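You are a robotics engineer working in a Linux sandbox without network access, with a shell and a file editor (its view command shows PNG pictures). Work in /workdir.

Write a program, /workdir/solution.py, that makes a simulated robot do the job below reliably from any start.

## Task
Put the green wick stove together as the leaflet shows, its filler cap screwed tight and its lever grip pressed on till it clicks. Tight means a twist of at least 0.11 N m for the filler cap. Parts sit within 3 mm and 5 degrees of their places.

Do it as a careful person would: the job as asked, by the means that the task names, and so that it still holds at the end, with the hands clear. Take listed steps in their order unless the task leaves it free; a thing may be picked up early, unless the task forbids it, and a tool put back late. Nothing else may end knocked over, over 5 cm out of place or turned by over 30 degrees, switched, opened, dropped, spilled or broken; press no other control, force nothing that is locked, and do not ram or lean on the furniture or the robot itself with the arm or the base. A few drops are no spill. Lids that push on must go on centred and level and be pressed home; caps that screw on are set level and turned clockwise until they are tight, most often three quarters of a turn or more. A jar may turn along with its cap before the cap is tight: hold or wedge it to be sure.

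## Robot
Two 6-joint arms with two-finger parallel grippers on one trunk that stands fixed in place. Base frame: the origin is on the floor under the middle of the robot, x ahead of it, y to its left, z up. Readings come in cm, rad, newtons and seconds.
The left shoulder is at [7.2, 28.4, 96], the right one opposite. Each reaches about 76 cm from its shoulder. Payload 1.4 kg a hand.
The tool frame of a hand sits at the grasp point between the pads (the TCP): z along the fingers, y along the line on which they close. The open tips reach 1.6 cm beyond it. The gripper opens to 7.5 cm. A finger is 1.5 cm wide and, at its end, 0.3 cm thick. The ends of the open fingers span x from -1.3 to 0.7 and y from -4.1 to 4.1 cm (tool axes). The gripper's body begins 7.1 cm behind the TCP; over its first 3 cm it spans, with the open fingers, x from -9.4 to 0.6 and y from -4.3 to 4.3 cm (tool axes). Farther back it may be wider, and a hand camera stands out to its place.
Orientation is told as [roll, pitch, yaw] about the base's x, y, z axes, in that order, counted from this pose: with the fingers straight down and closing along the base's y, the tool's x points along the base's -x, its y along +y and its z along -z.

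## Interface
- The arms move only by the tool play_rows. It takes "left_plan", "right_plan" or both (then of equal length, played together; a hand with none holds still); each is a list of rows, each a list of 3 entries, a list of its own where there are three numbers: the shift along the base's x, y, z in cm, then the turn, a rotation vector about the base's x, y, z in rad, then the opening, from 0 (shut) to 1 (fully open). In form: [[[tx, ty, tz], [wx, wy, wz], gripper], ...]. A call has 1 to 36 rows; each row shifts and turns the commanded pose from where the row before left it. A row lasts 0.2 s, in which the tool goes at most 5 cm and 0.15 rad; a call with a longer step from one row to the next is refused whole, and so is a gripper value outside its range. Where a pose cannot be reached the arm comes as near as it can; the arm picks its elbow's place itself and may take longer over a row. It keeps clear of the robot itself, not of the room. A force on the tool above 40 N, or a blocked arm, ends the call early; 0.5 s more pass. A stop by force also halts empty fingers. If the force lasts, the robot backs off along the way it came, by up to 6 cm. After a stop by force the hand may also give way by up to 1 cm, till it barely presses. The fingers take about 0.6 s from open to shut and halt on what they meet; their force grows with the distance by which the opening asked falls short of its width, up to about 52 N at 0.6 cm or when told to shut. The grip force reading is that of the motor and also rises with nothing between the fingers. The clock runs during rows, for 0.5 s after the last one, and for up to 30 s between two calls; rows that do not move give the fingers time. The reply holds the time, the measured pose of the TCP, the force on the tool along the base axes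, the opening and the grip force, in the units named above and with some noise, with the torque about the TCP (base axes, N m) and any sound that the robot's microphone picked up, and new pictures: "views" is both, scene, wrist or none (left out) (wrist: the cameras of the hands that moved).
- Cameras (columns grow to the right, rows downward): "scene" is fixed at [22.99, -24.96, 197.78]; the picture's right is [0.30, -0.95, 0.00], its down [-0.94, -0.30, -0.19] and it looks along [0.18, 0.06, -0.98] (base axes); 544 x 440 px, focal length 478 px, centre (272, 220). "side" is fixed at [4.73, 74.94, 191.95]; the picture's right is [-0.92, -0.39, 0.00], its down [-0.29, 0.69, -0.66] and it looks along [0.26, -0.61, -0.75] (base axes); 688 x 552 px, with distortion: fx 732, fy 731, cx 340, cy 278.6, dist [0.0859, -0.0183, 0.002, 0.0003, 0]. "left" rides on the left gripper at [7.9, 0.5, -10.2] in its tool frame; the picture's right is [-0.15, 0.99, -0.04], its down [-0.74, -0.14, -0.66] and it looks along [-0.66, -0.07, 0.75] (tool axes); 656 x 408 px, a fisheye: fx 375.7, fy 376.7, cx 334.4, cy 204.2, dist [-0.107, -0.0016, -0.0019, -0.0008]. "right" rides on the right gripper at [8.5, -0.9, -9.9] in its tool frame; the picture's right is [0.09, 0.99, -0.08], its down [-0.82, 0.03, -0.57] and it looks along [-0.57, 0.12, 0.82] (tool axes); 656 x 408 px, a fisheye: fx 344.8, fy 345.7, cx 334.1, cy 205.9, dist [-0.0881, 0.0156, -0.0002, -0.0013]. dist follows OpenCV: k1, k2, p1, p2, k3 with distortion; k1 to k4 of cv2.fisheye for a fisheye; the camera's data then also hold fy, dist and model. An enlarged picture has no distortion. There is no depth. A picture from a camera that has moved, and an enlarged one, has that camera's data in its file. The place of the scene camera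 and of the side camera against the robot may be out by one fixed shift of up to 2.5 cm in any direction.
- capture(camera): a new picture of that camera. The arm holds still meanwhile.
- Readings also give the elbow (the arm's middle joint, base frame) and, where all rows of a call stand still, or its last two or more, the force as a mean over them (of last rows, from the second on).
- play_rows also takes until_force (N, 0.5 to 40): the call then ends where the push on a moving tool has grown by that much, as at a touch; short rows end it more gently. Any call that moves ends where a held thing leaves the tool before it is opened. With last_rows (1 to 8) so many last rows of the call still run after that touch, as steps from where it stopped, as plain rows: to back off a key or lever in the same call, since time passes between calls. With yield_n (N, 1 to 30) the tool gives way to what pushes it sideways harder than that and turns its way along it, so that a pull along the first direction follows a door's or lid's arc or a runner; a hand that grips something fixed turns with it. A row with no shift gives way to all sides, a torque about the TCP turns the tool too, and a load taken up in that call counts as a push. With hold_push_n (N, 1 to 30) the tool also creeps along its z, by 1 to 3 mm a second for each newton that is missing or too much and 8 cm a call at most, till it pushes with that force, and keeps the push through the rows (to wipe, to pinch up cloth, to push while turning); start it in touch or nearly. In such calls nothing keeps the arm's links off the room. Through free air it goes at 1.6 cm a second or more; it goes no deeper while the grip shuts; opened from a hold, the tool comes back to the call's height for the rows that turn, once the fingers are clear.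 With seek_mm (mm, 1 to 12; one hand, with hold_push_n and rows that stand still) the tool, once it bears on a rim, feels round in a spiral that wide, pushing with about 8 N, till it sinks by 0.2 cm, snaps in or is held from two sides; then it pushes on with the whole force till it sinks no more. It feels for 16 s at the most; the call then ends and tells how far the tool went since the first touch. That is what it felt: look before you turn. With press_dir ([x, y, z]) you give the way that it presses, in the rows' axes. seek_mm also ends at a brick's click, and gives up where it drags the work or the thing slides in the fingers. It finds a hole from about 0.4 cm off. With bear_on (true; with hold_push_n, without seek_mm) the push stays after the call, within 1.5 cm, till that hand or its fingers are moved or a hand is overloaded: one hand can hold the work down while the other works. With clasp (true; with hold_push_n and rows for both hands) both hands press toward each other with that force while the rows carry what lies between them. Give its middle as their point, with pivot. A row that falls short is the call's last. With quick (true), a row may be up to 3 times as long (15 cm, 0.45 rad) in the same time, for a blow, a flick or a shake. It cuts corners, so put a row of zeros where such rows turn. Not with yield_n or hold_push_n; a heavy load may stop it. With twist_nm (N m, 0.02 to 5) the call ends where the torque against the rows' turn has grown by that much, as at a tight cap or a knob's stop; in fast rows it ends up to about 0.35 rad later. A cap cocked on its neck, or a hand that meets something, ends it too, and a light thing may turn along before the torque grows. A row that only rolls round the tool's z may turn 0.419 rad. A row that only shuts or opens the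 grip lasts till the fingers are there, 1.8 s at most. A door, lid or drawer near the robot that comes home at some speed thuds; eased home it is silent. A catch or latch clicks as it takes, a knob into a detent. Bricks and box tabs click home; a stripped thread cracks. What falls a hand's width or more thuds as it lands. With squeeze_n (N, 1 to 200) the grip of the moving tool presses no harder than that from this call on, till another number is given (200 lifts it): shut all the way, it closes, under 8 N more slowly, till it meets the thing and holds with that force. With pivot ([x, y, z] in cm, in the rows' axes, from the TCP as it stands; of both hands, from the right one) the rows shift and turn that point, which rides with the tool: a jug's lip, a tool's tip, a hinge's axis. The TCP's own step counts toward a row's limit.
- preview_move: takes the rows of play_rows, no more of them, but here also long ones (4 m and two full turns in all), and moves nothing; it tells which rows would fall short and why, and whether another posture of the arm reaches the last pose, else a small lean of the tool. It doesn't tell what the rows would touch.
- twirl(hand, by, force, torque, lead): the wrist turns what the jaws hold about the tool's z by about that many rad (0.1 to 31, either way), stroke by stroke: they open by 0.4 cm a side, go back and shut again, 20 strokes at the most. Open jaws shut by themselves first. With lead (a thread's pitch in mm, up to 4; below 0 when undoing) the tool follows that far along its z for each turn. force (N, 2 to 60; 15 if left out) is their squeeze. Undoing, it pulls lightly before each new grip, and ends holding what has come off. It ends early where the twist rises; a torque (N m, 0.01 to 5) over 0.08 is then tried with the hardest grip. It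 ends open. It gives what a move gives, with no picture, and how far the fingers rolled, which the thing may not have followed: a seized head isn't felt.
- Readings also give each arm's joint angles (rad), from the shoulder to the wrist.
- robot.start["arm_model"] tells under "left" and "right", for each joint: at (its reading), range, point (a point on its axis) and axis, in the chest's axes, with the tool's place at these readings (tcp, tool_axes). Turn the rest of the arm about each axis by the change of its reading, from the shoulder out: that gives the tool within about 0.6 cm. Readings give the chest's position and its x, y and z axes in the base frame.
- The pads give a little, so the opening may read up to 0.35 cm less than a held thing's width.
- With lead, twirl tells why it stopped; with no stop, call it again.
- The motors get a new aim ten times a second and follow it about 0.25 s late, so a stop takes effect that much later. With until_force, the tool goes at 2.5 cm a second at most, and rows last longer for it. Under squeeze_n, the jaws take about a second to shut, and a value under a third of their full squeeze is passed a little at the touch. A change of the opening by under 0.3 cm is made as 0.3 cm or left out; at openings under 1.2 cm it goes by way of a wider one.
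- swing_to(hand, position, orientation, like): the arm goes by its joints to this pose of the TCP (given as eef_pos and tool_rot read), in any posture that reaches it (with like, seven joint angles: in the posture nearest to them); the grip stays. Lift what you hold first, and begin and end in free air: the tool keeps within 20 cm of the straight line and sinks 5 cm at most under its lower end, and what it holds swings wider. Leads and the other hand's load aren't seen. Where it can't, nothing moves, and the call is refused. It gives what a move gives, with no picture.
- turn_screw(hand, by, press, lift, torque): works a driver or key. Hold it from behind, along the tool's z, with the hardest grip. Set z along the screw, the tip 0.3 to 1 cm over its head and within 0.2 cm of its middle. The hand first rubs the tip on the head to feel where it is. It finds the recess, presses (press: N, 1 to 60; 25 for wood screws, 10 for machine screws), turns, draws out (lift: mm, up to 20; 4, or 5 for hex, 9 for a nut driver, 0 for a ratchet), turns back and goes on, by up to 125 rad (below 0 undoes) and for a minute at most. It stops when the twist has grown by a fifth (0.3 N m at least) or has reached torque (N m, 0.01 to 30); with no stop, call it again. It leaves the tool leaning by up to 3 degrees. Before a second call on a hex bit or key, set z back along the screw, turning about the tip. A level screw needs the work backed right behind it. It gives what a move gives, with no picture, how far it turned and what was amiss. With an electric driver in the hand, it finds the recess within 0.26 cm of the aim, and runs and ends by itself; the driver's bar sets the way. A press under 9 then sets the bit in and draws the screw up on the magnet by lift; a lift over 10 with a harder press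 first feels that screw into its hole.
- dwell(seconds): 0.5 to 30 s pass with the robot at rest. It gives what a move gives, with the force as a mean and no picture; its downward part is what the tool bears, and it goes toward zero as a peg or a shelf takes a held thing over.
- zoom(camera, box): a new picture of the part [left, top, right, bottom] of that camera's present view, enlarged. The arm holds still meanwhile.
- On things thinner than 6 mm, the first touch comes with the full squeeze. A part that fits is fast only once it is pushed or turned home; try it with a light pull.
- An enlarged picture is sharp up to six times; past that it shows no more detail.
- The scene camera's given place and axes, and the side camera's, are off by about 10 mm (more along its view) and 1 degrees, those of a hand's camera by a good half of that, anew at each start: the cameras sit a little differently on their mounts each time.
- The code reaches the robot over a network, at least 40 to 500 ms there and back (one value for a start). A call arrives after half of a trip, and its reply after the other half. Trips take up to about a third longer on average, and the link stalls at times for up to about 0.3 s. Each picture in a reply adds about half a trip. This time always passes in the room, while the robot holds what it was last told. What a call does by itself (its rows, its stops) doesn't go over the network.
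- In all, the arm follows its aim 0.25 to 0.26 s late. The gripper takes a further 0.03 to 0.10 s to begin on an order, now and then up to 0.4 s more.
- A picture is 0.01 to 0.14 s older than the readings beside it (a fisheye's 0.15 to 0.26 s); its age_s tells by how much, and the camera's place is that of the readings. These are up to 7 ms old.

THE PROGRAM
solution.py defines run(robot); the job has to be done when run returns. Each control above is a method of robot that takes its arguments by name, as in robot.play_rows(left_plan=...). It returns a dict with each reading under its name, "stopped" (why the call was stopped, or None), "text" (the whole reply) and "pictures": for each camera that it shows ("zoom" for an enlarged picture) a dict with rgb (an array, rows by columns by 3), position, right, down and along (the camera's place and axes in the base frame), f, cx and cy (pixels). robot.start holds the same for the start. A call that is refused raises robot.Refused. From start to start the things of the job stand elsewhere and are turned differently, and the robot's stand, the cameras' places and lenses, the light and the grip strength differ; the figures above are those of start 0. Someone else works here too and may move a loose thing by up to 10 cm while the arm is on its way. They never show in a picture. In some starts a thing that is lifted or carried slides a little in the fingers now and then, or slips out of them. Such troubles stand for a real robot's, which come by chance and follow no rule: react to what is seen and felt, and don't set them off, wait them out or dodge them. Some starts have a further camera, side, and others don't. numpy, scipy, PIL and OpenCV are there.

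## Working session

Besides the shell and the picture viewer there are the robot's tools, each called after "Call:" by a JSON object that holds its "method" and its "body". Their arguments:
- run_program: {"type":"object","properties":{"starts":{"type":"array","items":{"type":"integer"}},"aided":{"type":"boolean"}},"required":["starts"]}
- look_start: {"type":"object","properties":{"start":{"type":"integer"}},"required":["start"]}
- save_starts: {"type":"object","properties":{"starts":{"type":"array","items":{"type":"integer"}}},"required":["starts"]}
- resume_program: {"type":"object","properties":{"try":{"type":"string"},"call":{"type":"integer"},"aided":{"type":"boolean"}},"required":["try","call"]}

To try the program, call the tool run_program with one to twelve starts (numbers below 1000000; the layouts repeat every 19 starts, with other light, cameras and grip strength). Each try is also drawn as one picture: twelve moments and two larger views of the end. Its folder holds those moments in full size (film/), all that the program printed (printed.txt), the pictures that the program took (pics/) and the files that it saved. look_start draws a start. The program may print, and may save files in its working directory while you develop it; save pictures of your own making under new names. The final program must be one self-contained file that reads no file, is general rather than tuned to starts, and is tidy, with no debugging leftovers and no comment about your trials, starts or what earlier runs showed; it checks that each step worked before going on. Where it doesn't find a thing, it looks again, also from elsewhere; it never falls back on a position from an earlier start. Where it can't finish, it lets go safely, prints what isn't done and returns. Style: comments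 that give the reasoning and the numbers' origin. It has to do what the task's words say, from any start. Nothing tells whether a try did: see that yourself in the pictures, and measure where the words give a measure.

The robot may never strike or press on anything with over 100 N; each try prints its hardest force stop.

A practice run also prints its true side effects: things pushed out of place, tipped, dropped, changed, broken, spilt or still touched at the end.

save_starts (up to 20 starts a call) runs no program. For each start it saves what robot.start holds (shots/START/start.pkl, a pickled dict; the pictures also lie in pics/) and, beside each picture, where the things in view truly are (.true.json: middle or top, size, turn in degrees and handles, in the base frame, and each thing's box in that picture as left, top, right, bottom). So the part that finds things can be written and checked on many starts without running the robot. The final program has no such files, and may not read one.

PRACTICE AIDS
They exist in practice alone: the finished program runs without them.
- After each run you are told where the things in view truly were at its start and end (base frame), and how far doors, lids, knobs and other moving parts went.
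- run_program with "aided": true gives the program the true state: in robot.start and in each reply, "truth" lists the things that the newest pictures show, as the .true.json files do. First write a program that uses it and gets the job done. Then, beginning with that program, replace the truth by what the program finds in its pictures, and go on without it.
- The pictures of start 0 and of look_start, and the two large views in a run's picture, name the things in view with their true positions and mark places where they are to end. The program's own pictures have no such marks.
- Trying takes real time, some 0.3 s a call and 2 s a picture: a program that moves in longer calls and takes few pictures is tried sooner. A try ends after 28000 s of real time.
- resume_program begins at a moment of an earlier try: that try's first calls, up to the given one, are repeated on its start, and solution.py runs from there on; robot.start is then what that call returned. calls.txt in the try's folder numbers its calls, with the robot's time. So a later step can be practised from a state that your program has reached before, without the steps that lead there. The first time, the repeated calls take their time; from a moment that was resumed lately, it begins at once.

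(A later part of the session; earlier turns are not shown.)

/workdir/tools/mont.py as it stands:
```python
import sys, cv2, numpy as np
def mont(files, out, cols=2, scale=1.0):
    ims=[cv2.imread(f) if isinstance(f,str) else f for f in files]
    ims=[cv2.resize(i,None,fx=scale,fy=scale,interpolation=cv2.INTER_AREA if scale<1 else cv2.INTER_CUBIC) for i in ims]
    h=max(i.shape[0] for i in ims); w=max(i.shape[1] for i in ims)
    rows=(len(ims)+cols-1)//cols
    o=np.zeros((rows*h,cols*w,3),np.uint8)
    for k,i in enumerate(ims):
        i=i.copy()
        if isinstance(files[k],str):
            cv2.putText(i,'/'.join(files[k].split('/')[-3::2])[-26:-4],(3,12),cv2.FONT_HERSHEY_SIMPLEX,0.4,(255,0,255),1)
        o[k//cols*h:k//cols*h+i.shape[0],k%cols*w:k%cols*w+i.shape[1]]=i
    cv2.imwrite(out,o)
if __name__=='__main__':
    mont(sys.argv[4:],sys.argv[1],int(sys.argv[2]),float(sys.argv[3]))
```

```bash
cd /workdir && cat src/a_geom.py src/b_shape.py
```

```text
import itertools

import cv2
import numpy as np
from scipy.spatial import ConvexHull
from scipy.spatial.transform import Rotation

# ---------------------------------------------------------------------------
# Poses: 4 x 4 matrices, lengths in cm
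# ---------------------------------------------------------------------------

UP = np.array([0.0, 0.0, 1.0])
DEG = np.pi / 180


def unit(v):
    v = np.asarray(v, float)
    return v / (np.linalg.norm(v, axis=-1, keepdims=True) + 1e-12)


def norm(v):
    return np.linalg.norm(v, axis=-1)


def wrap(angle, period=2 * np.pi):
    return (angle + period / 2) % period - period / 2


def rot(vector):
    return Rotation.from_rotvec(vector).as_matrix()


def rotvec(matrix):
    return Rotation.from_matrix(matrix[..., :3, :3]).as_rotvec()


def pose(place=(0, 0, 0), axes=np.eye(3)):
    place, axes = np.asarray(place, float), np.asarray(axes, float)
    T = np.zeros(np.broadcast_shapes(place.shape[:-1], axes.shape[:-2]) + (4, 4))
    T[..., :3, :3], T[..., :3, 3], T[..., 3, 3] = axes, place, 1
    return T


def upright(place, yaw=0.0):
    return pose(place, rot(np.multiply.outer(yaw, UP)))


def yaw_of(T):
    return np.arctan2(T[1, 0] - T[0, 1], T[0, 0] + T[1, 1])


def inv(T):
    back = np.swapaxes(T[..., :3, :3], -1, -2)
    return pose(-(back @ T[..., :3, 3:])[..., 0], back)


def apply(T, points):
    points = np.asarray(points, float)
    shift = T[..., :3, 3] if points.ndim == 1 else T[..., None, :3, 3]
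    return points @ np.swapaxes(T[..., :3, :3], -1, -2) + shift


def shifted(T, by):
    return pose(T[..., :3, 3] + by, T[..., :3, :3])


def nudge(T, step):
    """T shifted by step[:3] and turned about its own origin by step[3:] (outer axes)."""
    return pose(T[..., :3, 3] + step[..., :3], rot(step[..., 3:]) @ T[..., :3, :3])


def between(A, B):
    """The step that nudges A onto B."""
    turn = B[..., :3, :3] @ np.swapaxes(A[..., :3, :3], -1, -2)
    return np.concatenate([B[..., :3, 3] - A[..., :3, 3], rotvec(turn)], -1)


def swing(a, b):
    """The shortest rotation that takes direction a to direction b."""
    a, b = unit(a), unit(b)
    axis = np.cross(a, b)
    return rot(unit(axis) * np.arctan2(norm(axis), a @ b))


def polar(radius, angle, z=0.0):
    return np.stack(np.broadcast_arrays(radius * np.cos(angle), radius * np.sin(angle), z), -1)
from a_geom import *

# ---------------------------------------------------------------------------
# Shapes: turned profiles and convex blocks, with their edges as a camera sees them
# ---------------------------------------------------------------------------

# Typical colours of upward faces. They only tell which way an edge's contrast should go.
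WOOD, OAK, GREEN, PALE_GREEN = (205, 195, 150), (175, 120, 70), (45, 100, 68), (70, 130, 95)
IRON, BLACK, STEEL, TIN = (85, 80, 76), (30, 30, 30), (190, 186, 180), (150, 140, 120)
BRASS, RED, COTTON = (200, 150, 50), (215, 30, 45), (255, 250, 235)


def shade(colour, upward):
    """The room is lit from above, so walls and undersides look darker than tops."""
    return np.multiply.outer(0.62 + 0.38 * np.asarray(upward), colour)


def tone(rgb):
    """Logarithmic brightness: differences in it don't depend on exposure or colour cast."""
    return np.log(np.asarray(rgb, np.float32) + np.float32(25))


def lathe(profile, colour, at=(0, 0), colours=None, blind=()):
    """A body turned about a vertical axis through `at`. The (radius, height) profile runs
    outward along the bottom and up the outside. `colours` overrides single bands of it, and
    the corners listed in `blind` give no usable edge."""
    return dict(profile=np.array(profile, float), colour=colour, at=np.array(at[:2], float),
                colours=colours or {}, blind=blind)


def block(corners, colour, edges=True):
    """A convex body."""
    corners = np.array(corners, float)
    hull = ConvexHull(corners)
    planes = hull.equations[np.unique(hull.equations.round(4), axis=0, return_index=True)[1]]
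    lines = []
    for i, neighbours in enumerate(hull.neighbors if edges else []):
        for j in neighbours[neighbours > i]:
            a, b = hull.equations[i, :3], hull.equations[j, :3]
            if a @ b < 0.9995:
                ends = np.intersect1d(hull.simplices[i], hull.simplices[j])
                lines.append((corners[ends[0]], corners[ends[1]], unit(a + b)))
    return dict(corners=corners, planes=planes, lines=lines, colour=colour)


def box(xs, ys, zs, colour, edges=True):
    return block(list(itertools.product(xs, ys, zs)), colour, edges)


class Shape:
    def __init__(self, *bodies):
        self.bodies = bodies
        self.blocks = [b for b in bodies if "planes" in b]
        self.lines = [line for b in self.blocks for line in b["lines"]]
        bands, tints, rings, extent = [], [], [], [b["corners"] for b in self.blocks]
        for body in (b for b in bodies if "profile" in b):
            profile, at = body["profile"], body["at"]
            normals = unit(np.diff(profile, axis=0)[:, ::-1] * [1, -1])
            for i, normal in enumerate(normals):
                bands.append(np.r_[at, profile[i], profile[i + 1]])
                tint = shade(body["colours"].get(i, body["colour"]), normal[1])
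                tints.append(tint * (0.55 if normal[0] < -0.5 else 1))
            for i, corner in enumerate(profile):
                if corner[0] > 0 and i not in body["blind"]:
                    rings.append(np.r_[at, corner, unit(normals[max(i - 1, 0):i + 1].sum(0))])
                extent.append(polar(corner[0], np.arange(8) * np.pi / 4, corner[1]) + [*at, 0])
        self.bands = np.array(bands).reshape(-1, 6)
        self.tints = np.array(tints).reshape(-1, 3)
        self.rings = np.array(rings).reshape(-1, 6)
        self.extent = np.concatenate(extent)
        self.middle = (self.extent.min(0) + self.extent.max(0)) / 2
        self.radius = norm(self.extent - self.middle).max()

    def edges(self, eye, gap):
        """Points about `gap` apart on all creases and outlines: place, tangent, way out."""
        found = []
        for x, y, r, z, out_r, out_z in self.rings:
            count = int(np.clip(2 * np.pi * r / gap, 14, 90))
            angle = np.arange(count) * 2 * np.pi / count
            found.append((polar(r, angle, z) + [x, y, 0], polar(1, angle + np.pi / 2),
                          polar(out_r, angle, out_z)))
        lines = list(self.lines)
        for x, y, r0, z0, r1, z1 in self.bands[self.bands[:, 5] > self.bands[:, 3] + 0.1]:
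            out_r, out_z = unit([z1 - z0, r0 - r1])
            away = np.hypot(eye[0] - x, eye[1] - y) + 1e-9
            cosine = (r0 * out_r + (z0 - eye[2]) * out_z) / (out_r * away)
            for side in (-1, 1) if abs(cosine) < 1 else ():
                angle = np.arctan2(eye[1] - y, eye[0] - x) + side * np.arccos(cosine)
                c, s = np.cos(angle), np.sin(angle)
                lines.append(np.array([[x + r0 * c, y + r0 * s, z0], [x + r1 * c, y + r1 * s, z1],
                                       [out_r * c, out_r * s, out_z]]))
        for a, b, out in lines:
            count = int(np.clip(norm(b - a) / gap, 2, 40))
            part = (np.arange(count)[:, None] + 0.5) / count
            found.append((a + part * (b - a), unit(b - a) + 0 * part, out + 0 * part))
        return [np.concatenate(column) for column in zip(*found)]

    def cast(self, eye, rays):
        """For each ray from the eye: the multiple of it at which it hits, and the colour there."""
        depth, tint = np.full(len(rays), np.inf), np.zeros((len(rays), 3))
        near = np.flatnonzero(norm(np.cross(unit(rays), self.middle - eye)) < self.radius * 1.09)
        if not len(near):
            return depth, tint
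        rays = rays[near]
        hits, tints = [], []
        with np.errstate(all="ignore"):
            if len(self.bands):
                x, y, r0, z0, r1, z1 = self.bands.T
                dx, dy, dz = (rays[:, i, None] + 1e-7 for i in range(3))
                # With u running from 0 to 1 across a band, the ray is at t0 + u * t1.
                t0, t1 = (z0 - eye[2]) / dz, (z1 - z0) / dz
                px, py = eye[0] - x + t0 * dx, eye[1] - y + t0 * dy
                a = t1 * t1 * (dx * dx + dy * dy) - (r1 - r0) ** 2
                b = t1 * (px * dx + py * dy) - r0 * (r1 - r0)
                root = np.sqrt(b * b - a * (px * px + py * py - r0 * r0))
                best = np.full(a.shape, np.inf)
                for u in ((-b - root) / a, (-b + root) / a):
                    t = t0 + u * t1
                    best = np.where((u >= 0) & (u <= 1) & (t > 0) & (t < best), t, best)
                hits.append(best.min(1))
                tints.append(self.tints[best.argmin(1)])
            for body in self.blocks:
                normals = body["planes"][:, :3]
                slope = rays @ normals.T
                t = -(normals @ eye + body["planes"][:, 3]) / slope
                entry = np.where(slope < 0, t, -np.inf)
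                first, last = entry.max(1), np.where(slope >= 0, t, np.inf).min(1)
                hits.append(np.where((first < last) & (first > 0), first, np.inf))
                tints.append(shade(body["colour"], normals[entry.argmax(1), 2]))
        winner = np.argmin(hits, 0), np.arange(len(near))
        depth[near], tint[near] = np.array(hits)[winner], np.array(tints)[winner]
        return depth, tint


class Thing:
    """A shape at a pose and a scale."""

    def __init__(self, name, shape, T, scale=1.0):
        self.name, self.shape, self.T, self.scale = name, shape, T, scale

    def at(self, points):
        return apply(self.T, np.asarray(points, float) * self.scale)

    def own(self, points):
        return apply(inv(self.T), points) / self.scale

    @property
    def middle(self):
        return self.at(self.shape.middle)

    @property
    def radius(self):
        return self.shape.radius * self.scale

    def cast(self, eye, rays):
        return self.shape.cast(self.own(eye), rays @ self.T[:3, :3] / self.scale)


def cast(things, eye, rays):
    """The nearest hit among several things; a ray that misses them all sees the table."""
    depth, tint = np.full(len(rays), np.inf), np.tile(np.array(WOOD, float), (len(rays), 1))
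    for thing in things:
        hit, colour = thing.cast(eye, rays)
        nearer = hit < depth
        depth[nearer], tint[nearer] = hit[nearer], colour[nearer]
    return depth, tint
```

```bash
cd /workdir && cat src/c_belief.py src/d_view.py src/e_kin.py
```

```text
from b_shape import *

# ---------------------------------------------------------------------------
# What is known, and how well: one Kalman filter over all poses and calibrations
# ---------------------------------------------------------------------------


class Belief:
    """A Gaussian over unknowns that come in slots of six numbers."""

    SLOTS = 80

    def __init__(self):
        self.x = np.zeros(6 * self.SLOTS)
        self.P = np.zeros((len(self.x), len(self.x)))
        self.spare = [slice(6 * i, 6 * i + 6) for i in range(self.SLOTS)]

    def take(self, sd):
        slot = self.spare.pop()
        self.forget(slot, sd)
        return slot

    def give_back(self, slot):
        self.forget(slot, np.zeros(6))
        self.spare.append(slot)

    def forget(self, slot, sd):
        self.x[slot] = self.P[slot] = self.P[:, slot] = 0
        self.loosen(slot, sd)

    def loosen(self, slot, sd):
        self.P[slot, slot] += np.diag(np.square(sd))


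def spread(cm, rad):
    return np.r_[np.broadcast_to(cm, 3), np.broadcast_to(rad, 3)]


def turning(axes, centre):
    """Twists (motion of the world's origin, rotation) of turns about axes through a centre."""
    return np.concatenate([np.cross(centre, axes), axes], -1).T


class Frame:
    """A pose on a parent frame: a first guess, nudged by one slot of the belief."""

    def __init__(self, belief, parent, guess, sd):
        self.belief, self.parent, self.guess = belief, parent, guess
        self.slot = belief.take(sd)

    @property
    def local(self):
        return nudge(self.guess, self.belief.x[self.slot])

    @property
    def T(self):
        return self.local if self.parent is None else self.parent.T @ self.local

    def twists(self):
        """How the pose moves with each number of the belief."""
        if self.parent is None:
            J, outer = np.zeros((6, len(self.belief.x))), np.eye(4)
        else:
            J, outer = self.parent.twists(), self.parent.T
        J[:3, self.slot][:, :3] = outer[:3, :3]
        J[:, self.slot][:, 3:] = turning(outer[:3, :3].T, (outer @ self.local)[:3, 3])
        return J

    def put(self, parent, T, sd):
        """Start afresh from the pose T in the room, as a child of another frame."""
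        self.parent, self.guess = parent, inv(parent.T) @ T
        self.belief.forget(self.slot, sd)

    def loosen(self, sd):
        self.guess = self.local
        self.belief.x[self.slot] = 0
        self.belief.loosen(self.slot, sd)
from b_shape import *

# ---------------------------------------------------------------------------
# Pictures, and fitting shapes to the edges in them
# ---------------------------------------------------------------------------


class View:
    """An enlarged picture (they have no distortion) with its camera's pose T."""

    def __init__(self, name, picture, T):
        self.name, self.rgb, self.T = name, picture["rgb"], T
        self.f = picture["f"]
        # The camera's data count from the picture's corner, OpenCV from the first pixel's middle.
        self.centre = np.array([picture["cx"], picture["cy"]]) - 0.5
        self.size = np.array(self.rgb.shape[1::-1])
        self.blurred = {}

    def project(self, points, T=None):
        local = apply(inv(self.T if T is None else T), points)
        return self.f * local[..., :2] / np.maximum(local[..., 2:], 1e-3) + self.centre

    def rays(self, pixels):
        flat = (np.asarray(pixels, float) - self.centre) / self.f
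        return np.concatenate([flat, np.ones(flat.shape[:-1] + (1,))], -1) @ self.T[:3, :3].T

    def on_level(self, pixels, z):
        rays = self.rays(pixels)
        return self.T[:3, 3] + rays * (z - self.T[2, 3]) / rays[..., 2:]

    def inside(self, pixels, margin=3):
        return np.all((pixels > margin) & (pixels < self.size - 1 - margin), -1)

    def tones(self, pixels, blur):
        if blur not in self.blurred:
            self.blurred[blur] = cv2.GaussianBlur(self.rgb.astype(np.float32), (0, 0), blur)
        return cv2.remap(self.blurred[blur], pixels.astype(np.float32), None, cv2.INTER_LINEAR,
                         borderMode=cv2.BORDER_REPLICATE)


class Outline:
    """The edges of a thing that a view should show, with the contrast to expect across each."""

    def __init__(self, view, thing, others=(), spacing=8, keep=None):
        self.view, self.thing = view, thing
        eye, axes = view.T[:3, 3], thing.T[:3, :3]
        scene = [thing] + [other for other in others if other is not thing]
        gap = spacing * norm(thing.middle - eye) / view.f / thing.scale
        own, along, out = thing.shape.edges(thing.own(eye), gap)
        points = thing.at(own)
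        use = view.inside(view.project(points))
        if keep is not None:
            use &= keep(own)
        own, along, out, points = own[use], along[use], out[use], points[use]
        use = cast(scene, eye, points + 0.015 * out @ axes.T - eye)[0] > 1
        own, along, points = own[use], along[use], points[use]
        pixels = view.project(points)
        across = unit(view.project(points + 0.01 * along @ axes.T) - pixels)[:, ::-1] * [1, -1]
        before, after = (tone(cast(scene, eye, view.rays(pixels + side * across))[1])
                         for side in (-1.0, 1.0))
        use = norm(after - before) > 0.08
        self.own, self.along, self.contrast = own[use], along[use], (after - before)[use]

    def __len__(self):
        return len(self.own)

    def pixels(self):
        pixels = self.view.project(self.thing.at(self.own))
        ahead = self.view.project(self.thing.at(self.own + 0.01 * self.along))
        return pixels, unit(ahead - pixels)[:, ::-1] * [1, -1]

    def strength(self, before, after, rows=slice(None)):
        """From 0 to 1: how well the colours on two sides of a place suit each edge."""
        step = tone(after) - tone(before)
        expected = self.contrast[rows, None].astype(np.float32)
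        size = np.sqrt(np.einsum("...i,...i", step, step)) + 1e-6
        agreement = np.einsum("...i,...i", step, unit(expected)) / size
        # A weak expected contrast may be reversed by shadows and reflections; a strong one not.
        floor = np.clip(1.0 - norm(expected) / 0.9, 0.0, 0.6)
        return size / (size + 0.15) * np.clip(2 * agreement, floor, 1)

    def search(self, reach):
        """The best edge within `reach` pixels of each point: its place, normal and strength."""
        pixels, across = self.pixels()
        stride = max(0.5, reach / 12)
        offsets = np.arange(-14, 15) * stride
        colours = self.view.tones(pixels[:, None] + offsets[:, None] * across[:, None],
                                  0.7 if reach < 10 else 1.3)
        slope = norm(colours[:, 2:] - colours[:, :-2])
        strength = self.strength(colours[:, :-4], colours[:, 4:])
        left, middle, right = slope[:, :-2], slope[:, 1:-1], slope[:, 2:]
        offsets = offsets[2:-2]
        strength *= (middle >= left) & (middle > right) & (np.abs(offsets) <= reach)
        best = np.arange(len(pixels)), np.argmax(strength * np.exp(-(offsets / reach) ** 2), 1)
        fraction = (right - left)[best] / (2 * (2 * middle - left - right)[best] + 1e-6)
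        offset = offsets[best[1]] + np.clip(fraction, -0.5, 0.5) * stride
        return pixels + offset[:, None] * across, across, strength[best]

    def support(self, reach=2.0):
        """The share of the expected edges that the picture bears out."""
        return float(np.mean(self.search(reach)[2] > 0.33)) if len(self) else 0.0

    def scores(self, pixels, rows, width):
        """Mean edge strength for many trial placements; pixels is points x trials x 2."""
        across = self.pixels()[1][rows, None] * width
        return self.strength(self.view.tones(pixels - across, width / 2),
                             self.view.tones(pixels + across, width / 2), rows).mean(0)

    def best_shift(self, reach, stride):
        """The shift in the picture, up to `reach` pixels, that suits the edges best."""
        rows = np.unique(np.linspace(0, len(self) - 1, 250).astype(int))
        steps = np.arange(-(reach // stride), reach // stride + 1) * stride
        shifts = np.stack(np.meshgrid(steps, steps), -1).reshape(-1, 2)
        scores = self.scores(self.pixels()[0][rows, None] + shifts, rows, max(stride, 1.5))
        return shifts[scores.argmax()], scores.max()
from c_belief import *

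# ---------------------------------------------------------------------------
# The arm's geometry
# ---------------------------------------------------------------------------

X_AXIS, Y_AXIS = np.eye(3)[:2]
FINGERS_DOWN = np.diag([-1.0, 1.0, -1.0])


def about(axis, angle):
    """Rotation matrices about one of the coordinate axes (0, 1, 2)."""
    i, j = (axis + 1) % 3, (axis + 2) % 3
    R = np.zeros(np.shape(angle) + (3, 3))
    R[..., axis, axis] = 1
    R[..., i, i] = R[..., j, j] = np.cos(angle)
    R[..., j, i], R[..., i, j] = np.sin(angle), -np.sin(angle)
    return R


def hand_axes(yaw, tilt):
    """Jaws closing level; the fingers are raised by `tilt` from straight down toward `yaw`."""
    return about(2, yaw) @ about(1, -np.asarray(tilt)) @ FINGERS_DOWN


class Linkage:
    """Joints: turntable, shoulder, elbow, wrist pitch, wrist yaw, roll. Both arms are counted
    like the right one (the left one's readings are mirrored), with a straight wrist yaw at 0."""

    def __init__(self, start, side):
        model = start["arm_model"][side]
        used = [0, 1, 3, 4, 5, 6]  # the model's third joint is a dummy
        at, limits, point, axis = (np.array(model[key], float)[used]
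                                   for key in ("at", "range", "point", "axis"))
        wrist = point[4] + axis[4] * (axis[4] @ (point[5] - point[4]))
        chest = pose(start["chest position"], np.transpose(start["chest axes"]))
        self.foot = chest @ pose([*point[0, :2], point[1, 2]])
        self.shoulder = norm((point[1] - point[0])[:2])
        upper, fore = point[2] - point[1], point[3] - point[2]
        self.lengths = np.array([norm(upper), norm(fore), norm(wrist - point[3])])
        self.crook = at[2] - np.arccos(unit(upper) @ unit(fore))
        self.tool = np.array(model["tool_axes"]) @ (model["tcp"] - wrist)
        self.limits = limits - np.array([0, 0, 0, 0, np.pi / 2, 0])[:, None]

    def chain(self, q):
        """The tool's pose, and a point on and the direction of each joint's axis."""
        table = about(2, q[..., 0])
        out, across = table[..., 0], table[..., 1]
        leans = np.cumsum(q[..., 1:4], -1) - [0, self.crook, 0]
        points = [0 * out, self.shoulder * out]
        for i, length in enumerate(self.lengths):
            lean = leans[..., i, None]
            points.append(points[-1] + length * (np.sin(lean) * out + np.cos(lean) * UP))
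        wrist = table @ about(1, leans[..., 2])
        R = wrist @ about(0, q[..., 4]) @ about(2, q[..., 5])
        axes = [table[..., 2], across, across, across, wrist[..., 0], R[..., 2]]
        return (pose(points[-1] + R @ self.tool, R), np.stack(points + points[-1:], -2),
                np.stack(axes, -2))

    def forward(self, q):
        return self.chain(q)[0]

    def inverse(self, T):
        """The elbow-up joint angles for tool poses; NaN where the arm is too short."""
        R = T[..., :3, :3]
        wrist = T[..., :3, 3] - R @ self.tool
        q0 = np.arctan2(wrist[..., 1], wrist[..., 0])
        R = about(2, -q0) @ R
        lean = np.arctan2(R[..., 0, 2], R[..., 2, 2]) % (2 * np.pi)
        upper, fore, last = self.lengths
        out = norm(wrist[..., :2]) - self.shoulder - last * np.sin(lean)
        high = wrist[..., 2] - last * np.cos(lean)
        with np.errstate(invalid="ignore"):
            bend = np.arccos((out ** 2 + high ** 2 - upper ** 2 - fore ** 2) / (2 * upper * fore))
        q1 = np.arctan2(out, high) - np.arctan2(fore * np.sin(bend), upper + fore * np.cos(bend))
        q2 = bend + self.crook
        return np.stack([q0, q1, q2, lean - q1 - q2, -np.arcsin(np.clip(R[..., 1, 2], -1, 1)),
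                         np.arctan2(R[..., 1, 0], R[..., 1, 1])], -1)

    def leeway(self, q):
        """Radians left to the nearest joint limit. An elbow within 0.2 rad of straight counts
        as one too, since the arm can't correct its reach there."""
        room = np.minimum(q - self.limits[:, 0], self.limits[:, 1] - q).min(-1)
        return np.nan_to_num(np.minimum(room, q[..., 2] - self.crook - 0.2), nan=-1.0)

    def sag(self, q):
        """How far the links hang below their motors. The masses (kg) are rough; the give per
        N m and the slack were fitted to hand-camera fixes on the tank."""
        T, points, axes = self.chain(q)
        ends = np.concatenate([points[..., 1:, :], apply(T, [[-4.4, 0, -4.6]])], -2)
        mass = np.array([0, 1.5, 1.0, 0.47, 0.4, 0.6])[:, None]
        beyond = np.triu(np.ones((6, 6)))
        lever = beyond @ (mass * (points + ends) / 2) - beyond @ mass * points
        torque = np.sum(axes * np.cross(lever, -0.0981 * UP), -1)
        return DEG * (torque * [0, 0.04, 0, 0.4, 0.2, 0]
                      + np.tanh(torque / 0.05) * [0, 0, 0, 0.06, 0.11, 0])


class Stance:
    """The tool's true pose at one reading: the arm's foot and joint zeros are unknowns of the
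    belief, and so is a little play that is drawn anew at every stop."""

    PLAY = np.array([0.0008, 0.0005, 0.0008, 0.0016, 0.0016, 0.0013])  # rad, scatter of fixes

    def __init__(self, arm, q):
        self.arm, self.belief, self.q = arm, arm.foot.belief, q + arm.linkage.sag(q)
        self.slot = self.belief.take(self.PLAY)

    @property
    def angles(self):
        return self.q + self.belief.x[self.arm.zeros] + self.belief.x[self.slot]

    @property
    def T(self):
        return self.arm.foot.T @ self.arm.linkage.forward(self.angles)

    def twists(self):
        J, foot = self.arm.foot.twists(), self.arm.foot.T
        _, points, axes = self.arm.linkage.chain(self.angles)
        J[:, self.slot] = J[:, self.arm.zeros] = turning(axes @ foot[:3, :3].T, apply(foot, points))
        return J
```

```bash
cd /workdir && cat exp/base.py exp/kin.py exp/tankfit.py solution.py
```

```text
import numpy as np, pickle, time
from scipy.spatial.transform import Rotation as Ro
np.set_printoptions(precision=3,suppress=True,linewidth=200)
DOWN=np.diag([-1.,1,-1])
def rot(v): return Ro.from_rotvec(v).as_matrix()
def log(R): return Ro.from_matrix(R).as_rotvec()
def toolR(yaw,tilt): return rot([0,0,yaw])@rot([0,-tilt,0])@DOWN
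def pose(r,h): return np.array(r[h+'_eef_pos'],float), Ro.from_euler('xyz',r[h+'_tool_rot']).as_matrix()@DOWN
class X:
    def __init__(s,robot):
        s.robot=robot; s.r=robot.start; s.g={'left':1,'right':1}; s.log=[]; s.n=0
        s.cmd={h:pose(s.r,h) for h in s.g}
        s.rec('start',s.r)
    def rec(s,tag,r):
        if 'time_s' in r: s.r=r
        d={k:v for k,v in s.r.items() if k not in('pictures',)}
        d['pics']={c:{k:v for k,v in p.items() if k!='rgb'} for c,p in r.get('pictures',{}).items()}
        d['truth']=r.get('truth'); d['tag']=tag; d['n']=s.n; d['cmd']=dict(s.cmd); s.n+=1; s.log.append(d); return r
    def step(s,h,dp,w=(0,0,0),g=None,rest=0,v=3.,tag='',**kw):
        dp=np.array(dp,float); w=np.array(w,float)
        if g is not None: s.g[h]=g
        n=int(max(1,np.ceil(np.linalg.norm(dp)/v),np.ceil(np.linalg.norm(w)/.12)))
        rows=[[list(dp/n),list(w/n),s.g[h]]]*n+[[[0,0,0],[0,0,0],s.g[h]]]*rest
        s.cmd[h]=(s.cmd[h][0]+dp,rot(w)@s.cmd[h][1])
        r=s.rec(tag,s.robot.play_rows(**{h+'_plan':rows},**kw))
        if r['stopped']: print('STOP',r['stopped'])
        return r
    def rows(s,h,rows,tag='',**kw):
        for dp,w in rows: s.cmd[h]=(s.cmd[h][0]+dp,rot(w)@s.cmd[h][1])
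        r=s.rec(tag,s.robot.play_rows(**{h+'_plan':[[list(map(float,a)),list(map(float,b)),s.g[h]] for a,b in rows]},**kw))
        if r['stopped']: print('STOP',r['stopped'])
        return r
    def go(s,h,p,R,**kw):
        return s.step(h,np.array(p)-s.cmd[h][0],log(R@s.cmd[h][1].T),**kw)
    def zoom(s,c,box,tag=''): return s.rec(tag or 'zoom '+c,s.robot.zoom(camera=c,box=[float(b) for b in box]))
    def cap(s,c): return s.rec('cap '+c,s.robot.capture(camera=c))
    def show(s,h,t=''):
        p,R=pose(s.r,h); print(t,s.r['time_s'],'p',p,'err',p-s.cmd[h][0],np.degrees(log(R@s.cmd[h][1].T)).round(2),'F',s.r[h+'_ft_force'],'q',s.r[h+'_joint angles'])
    def save(s): pickle.dump(s.log,open('log.pkl','wb'))
from base import *
class Kin:
    def __init__(s,start,h):
        m=start['arm_model'][h]; C=np.array(start['chest axes']).T; c=np.array(start['chest position'])
        k=[0,1,3,4,5,6]
        s.at=np.array(m['at'])[k]; s.lim=np.array(m['range'])[k]
        s.P=np.array(m['point'])[k]@C.T+c; s.A=np.array(m['axis'])[k]@C.T; s.A/=np.linalg.norm(s.A,axis=1)[:,None]
        s.tcp=C@m['tcp']+c; s.R=Ro.from_matrix(C@np.array(m['tool_axes']).T).as_matrix()
    def fk(s,q,full=False):
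        R=np.eye(3); t=np.zeros(3); P=[];A=[]
        for i in range(6):
            P.append(R@s.P[i]+t); A.append(R@s.A[i])
            Q=rot(s.A[i]*(q[i]-s.at[i])); t=t+R@(s.P[i]-Q@s.P[i]); R=R@Q
        if full: return R@s.tcp+t,R@s.R,np.array(P),np.array(A)
        return R@s.tcp+t,R@s.R
    def ik(s,p,R,q):
        q=q.copy()
        for i in range(40):
            p1,R1,P,A=s.fk(q,True)
            e=np.r_[p-p1,20*log(R@R1.T)]
            if np.linalg.norm(e)<1e-3: return q
            J=np.r_[np.cross(A,p1-P).T,20*A.T]
            d=np.linalg.solve(J.T@J+.1*np.eye(6),J.T@e); d*=min(1,.3/np.abs(d).max())
            q=np.clip(q+d,s.lim[:,0]+.05,s.lim[:,1]-.05)
def qof(r,h): return np.array(r[h+'_joint angles'])[[0,1,3,4,5,6]]
def fish(p,xy):
    xy=np.atleast_2d(xy); r=np.linalg.norm(xy,axis=1)+1e-9; t=np.arctan(r); k=p['dist']
    d=t*(1+k[0]*t**2+k[1]*t**4+k[2]*t**6+k[3]*t**8)/r
    return xy*d[:,None]*[p['f'],p['fy']]+[p['cx'],p['cy']]
def mount(start,h):
    p,R=pose(start,h); c=start['pictures'][h]
    return R.T@(c['position']-p),R.T@np.array([c['right'],c['down'],c['along']]).T
def zoom_at(x,cam,X,rad):
    st=x.robot.start; c=st['pictures'][cam]; H,W=c['rgb'].shape[:2]
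    if cam in('left','right'):
        mp,mR=mount(st,cam); p,R=pose(x.r,cam); d=(R@mR).T@(X-p-R@mp); n=d[:2]/d[2]; h=rad/d[2]
        uv=fish(c,[n-[h,0],n+[h,0],n]); box=[max(0,uv[0,0]),np.clip(uv[2,1]-6,0,H-12),min(W,uv[1,0]),np.clip(uv[2,1]+6,12,H)]
    else:
        d=np.array([c['right'],c['down'],c['along']])@(X-c['position']); u,v=d[:2]/d[2]*c['f']+[c['cx'],c['cy']]; h=rad/d[2]*c['f']
        box=[max(0,u-h),max(0,v-h),min(W,u+h),min(H,v+h)]
    return x.zoom(cam,box)
import sys,glob,pickle; sys.path[:0]=['/workdir/src','/workdir/tools']
from d_view import *
from mont import mont
np.set_printoptions(precision=3,suppress=True,linewidth=200)
def load(run):
    L=pickle.load(open(run+'/log.pkl','rb')); fs=sorted(glob.glob(run+'/pics/*_zoom.png')); out=[]
    for d,f in zip([d for d in L if 'zoom' in d['pics']],fs):
        p=dict(d['pics']['zoom']); p['rgb']=cv2.imread(f)[:,:,::-1].copy()
        A=np.array([p['right'],p['down'],p['along']]).T
        v=View(d['tag'].split()[-1],p,pose(p['position'],Rotation.from_matrix(A).as_matrix())); v.d=d; v.T0=v.T.copy(); v.file=f; out.append(v)
    return out
def draw(v,ols,scale=1):
    im=cv2.resize(v.rgb[:,:,::-1].copy(),None,fx=scale,fy=scale,interpolation=cv2.INTER_CUBIC)
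    for o in ols:
        if not len(o): continue
        px,_=o.pixels(); ok=o.search(2.)[2]>.33
        for p,k in zip(px,ok): cv2.circle(im,tuple(np.round(((p+.5)*scale-.5)*8).astype(int)),8,(0,255,255) if k else (0,0,255),-1,cv2.LINE_AA,3)
    return im
G=dict(h1=4.4,h2=5.,rc=11.3,pr=6.8,pri=6.55,pz0=8.8,pz1=10.1,pf=9.3,tR=3.85,to=.75,ti=.6,tz=10.2,sR=9.7,so=1.05,si=.75,sz=8.,nR=9.2,no=1.1,ni=.8,nz=8.5,lw=.9,lz0=7.2,lz1=7.5,lx=15.2,px=14.3,pinr=.35,pinz=9.,pinc=.25,pinz0=8.7,R=12.)
def tank_shape(g):
    B=[lathe([(g['R'],0),(g['R'],g['h1']),(g['rc'],g['h2']),(0,g['h2'])],GREEN,blind=(0,)),
       lathe([(0,g['pz0']),(g['pr'],g['pz0']),(g['pr'],g['pz1']),(g['pri'],g['pz1']),(g['pri'],g['pf']),(0,g['pf'])],IRON,colours={1:BLACK,3:BLACK}),
       lathe([(g['no'],g['h2']),(g['no'],g['nz']),(g['ni'],g['nz']),(0,g['nz'])],BRASS,(0,g['nR']),{2:IRON}),
       lathe([(g['pinr'],g['lz1']),(g['pinr'],g['pinz0']),(g['pinc'],g['pinz']),(0,g['pinz'])],STEEL,(g['px'],0),blind=(1,)),
       box((3,g['lx']),(-g['lw'],g['lw']),(g['lz0'],g['lz1']),STEEL)]
    for k in range(8): B.append(lathe([(g['to'],g['pf']),(g['to'],g['tz']),(g['ti'],g['tz']),(g['ti'],g['pf']+.01),(0,g['pf']+.01)],IRON,polar(g['tR'],(22.5+45*k)*DEG),{1:STEEL,3:BLACK},blind=(3,)))
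    for k in range(3): B.append(lathe([(g['so'],g['h2']),(g['so'],g['sz']),(g['si'],g['sz']),(g['si'],g['h2']+.01),(0,g['h2']+.01)],GREEN,polar(g['sR'],(30+120*k)*DEG),{1:PALE_GREEN,3:BLACK},blind=(3,)))
    return Shape(*B)
def camfit(v,t,reaches):
    for reach in reaches:
        o=Outline(v,t)
        for rep in range(2):
            tg,n,w=o.search(reach); X=t.at(o.own); w=w*(w>.25)
            for it in range(4):
                f=lambda T:((v.project(X,T)-tg)*n).sum(1)
                r=f(v.T); J=np.array([(f(nudge(v.T,e*1e-4))-r)/1e-4 for e in np.eye(6)]).T
                W=w/(1+(r/(reach/4))**2)**2
                v.T=nudge(v.T,-np.linalg.solve(J.T@(J*W[:,None])+np.diag([1,1,1,100,100,100.])*(1 if v.name in('left','right') else 100),J.T@(W*r)))
    return Outline(v,t)
def coarse(v,t,reach=90):
    best=None; T0=v.T.copy()
    for roll in(-4,0,4):
        v.T=nudge(T0,np.r_[0,0,0,unit(t.middle-T0[:3,3])*roll*DEG])
        sh,sc=Outline(v,t).best_shift(reach,5); c=v.project(t.middle)
        v.T=pose(v.T[:3,3],swing(v.rays(c+sh),v.rays(c))@v.T[:3,:3])
        s=camfit(v,t,(16,10,6,4)).support(3)
        if best is None or s>best[0]: best=s,v.T
    v.T=best[1]; return best[0]
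def truth_tank(V,g):
    tr=[t for d in V for t in d.d['truth'] if t['name']=='stove tank'][0]; s=(tr['size'][0]+tr['size'][1])/51.2; yaw=(tr['yaw']+180)*DEG
    return Thing('tank',tank_shape(g),upright(np.r_[tr['centre'][:2],tr['foot_top_z'][0]]-polar(1.6*s,yaw),yaw),s)
if __name__=='__main__':
    import time
    V=load('runs/005_start13'); t=truth_tank(V,G); W=[V[0]]+[v for v in V if v.name in('left','right')][::10]
    ims=[]
    for v in W:
        t0=time.time(); s=coarse(v,t); d=between(v.T0,v.T); print(v.name,round(s,2),d[:3],d[3:]/DEG,time.time()-t0); ims.append(draw(v,[Outline(v,t)]))
    mont(ims,'tmp/a.png',3,.8)
G=dict(h1=4.72,h2=5.49,rc=11.29,pr=6.69,pri=6.43,pz0=9.0,pz1=10.2,pf=9.42,tR=3.8,to=.75,ti=.6,tz=10.2,sR=9.5,so=1.04,si=.78,sz=8.5,nR=9.6,no=.955,ni=.79,nz=8.8,lw=.85,lz0=6.5,lz1=6.8,lx=15.2,px=14.2,pinr=.35,pinz=8.2,pinc=.25,pinz0=8.0,R=11.935)
import sys; sys.path.insert(0,'/workdir/exp')
from kin import *
def run(robot):
    x=X(robot); rng=np.random.default_rng(0)
    sc=robot.start['pictures']['scene']
    import json; P=json.load(open('/workdir/tmp/parts13.json'))
    park={'left':[20,55,101],'right':[20,-55,101]}
    for h in park: x.go(h,pose(x.r,h)[0]*[1,1,0]+[0,0,100],toolR(0,.3)); x.go(h,park[h],toolR(np.sign(park[h][1])*1.0,.3))
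    for name,(h,T,rad,low) in P.items(): zoom_at(x,'scene',np.array(T),max(rad,9)); x.log[-1]['part']=name
    for name,(h,T,rad,low) in P.items():
        T=np.array(T); K=Kin(robot.start,h); mp,mR=mount(robot.start,h); dirs=[]
        for it in range(60000):
            if len(dirs)>=5: break
            p=np.r_[T[:2]+rng.uniform(-25,25,2),rng.uniform(low,low+10)]
            if p[0]<20 or p[1]*np.sign(K.P[0,1])<0: continue
            R=toolR(rng.uniform(-2.6,2.6),rng.uniform(-.2,.8))
            cam=p+R@mp; d=(R@mR).T@(T-cam); u=(T-cam)/np.linalg.norm(T-cam)
            if cam[0]<17 or d[2]<rad*2 or abs(d[0]/d[2])>.5 or not -.55<d[1]/d[2]<-.15 or any(u@w>.93 for w in dirs): continue
            p0,R0=x.cmd[h]; q=qof(x.r,h); w=log(R@R0.T)
            for a in np.linspace(0,1,8):
                q=K.ik(p0+a*(p-p0),rot(a*w)@R0,q)
                if q is None: break
            if q is None: continue
            x.go(h,p,R,rest=1)
            if 'out of reach' in x.r['text']: print(x.r['text'][:200]); x.cmd[h]=pose(x.r,h); continue
            zoom_at(x,h,T,rad); x.log[-1]['part']=name; dirs.append(u)
    x.save()
```

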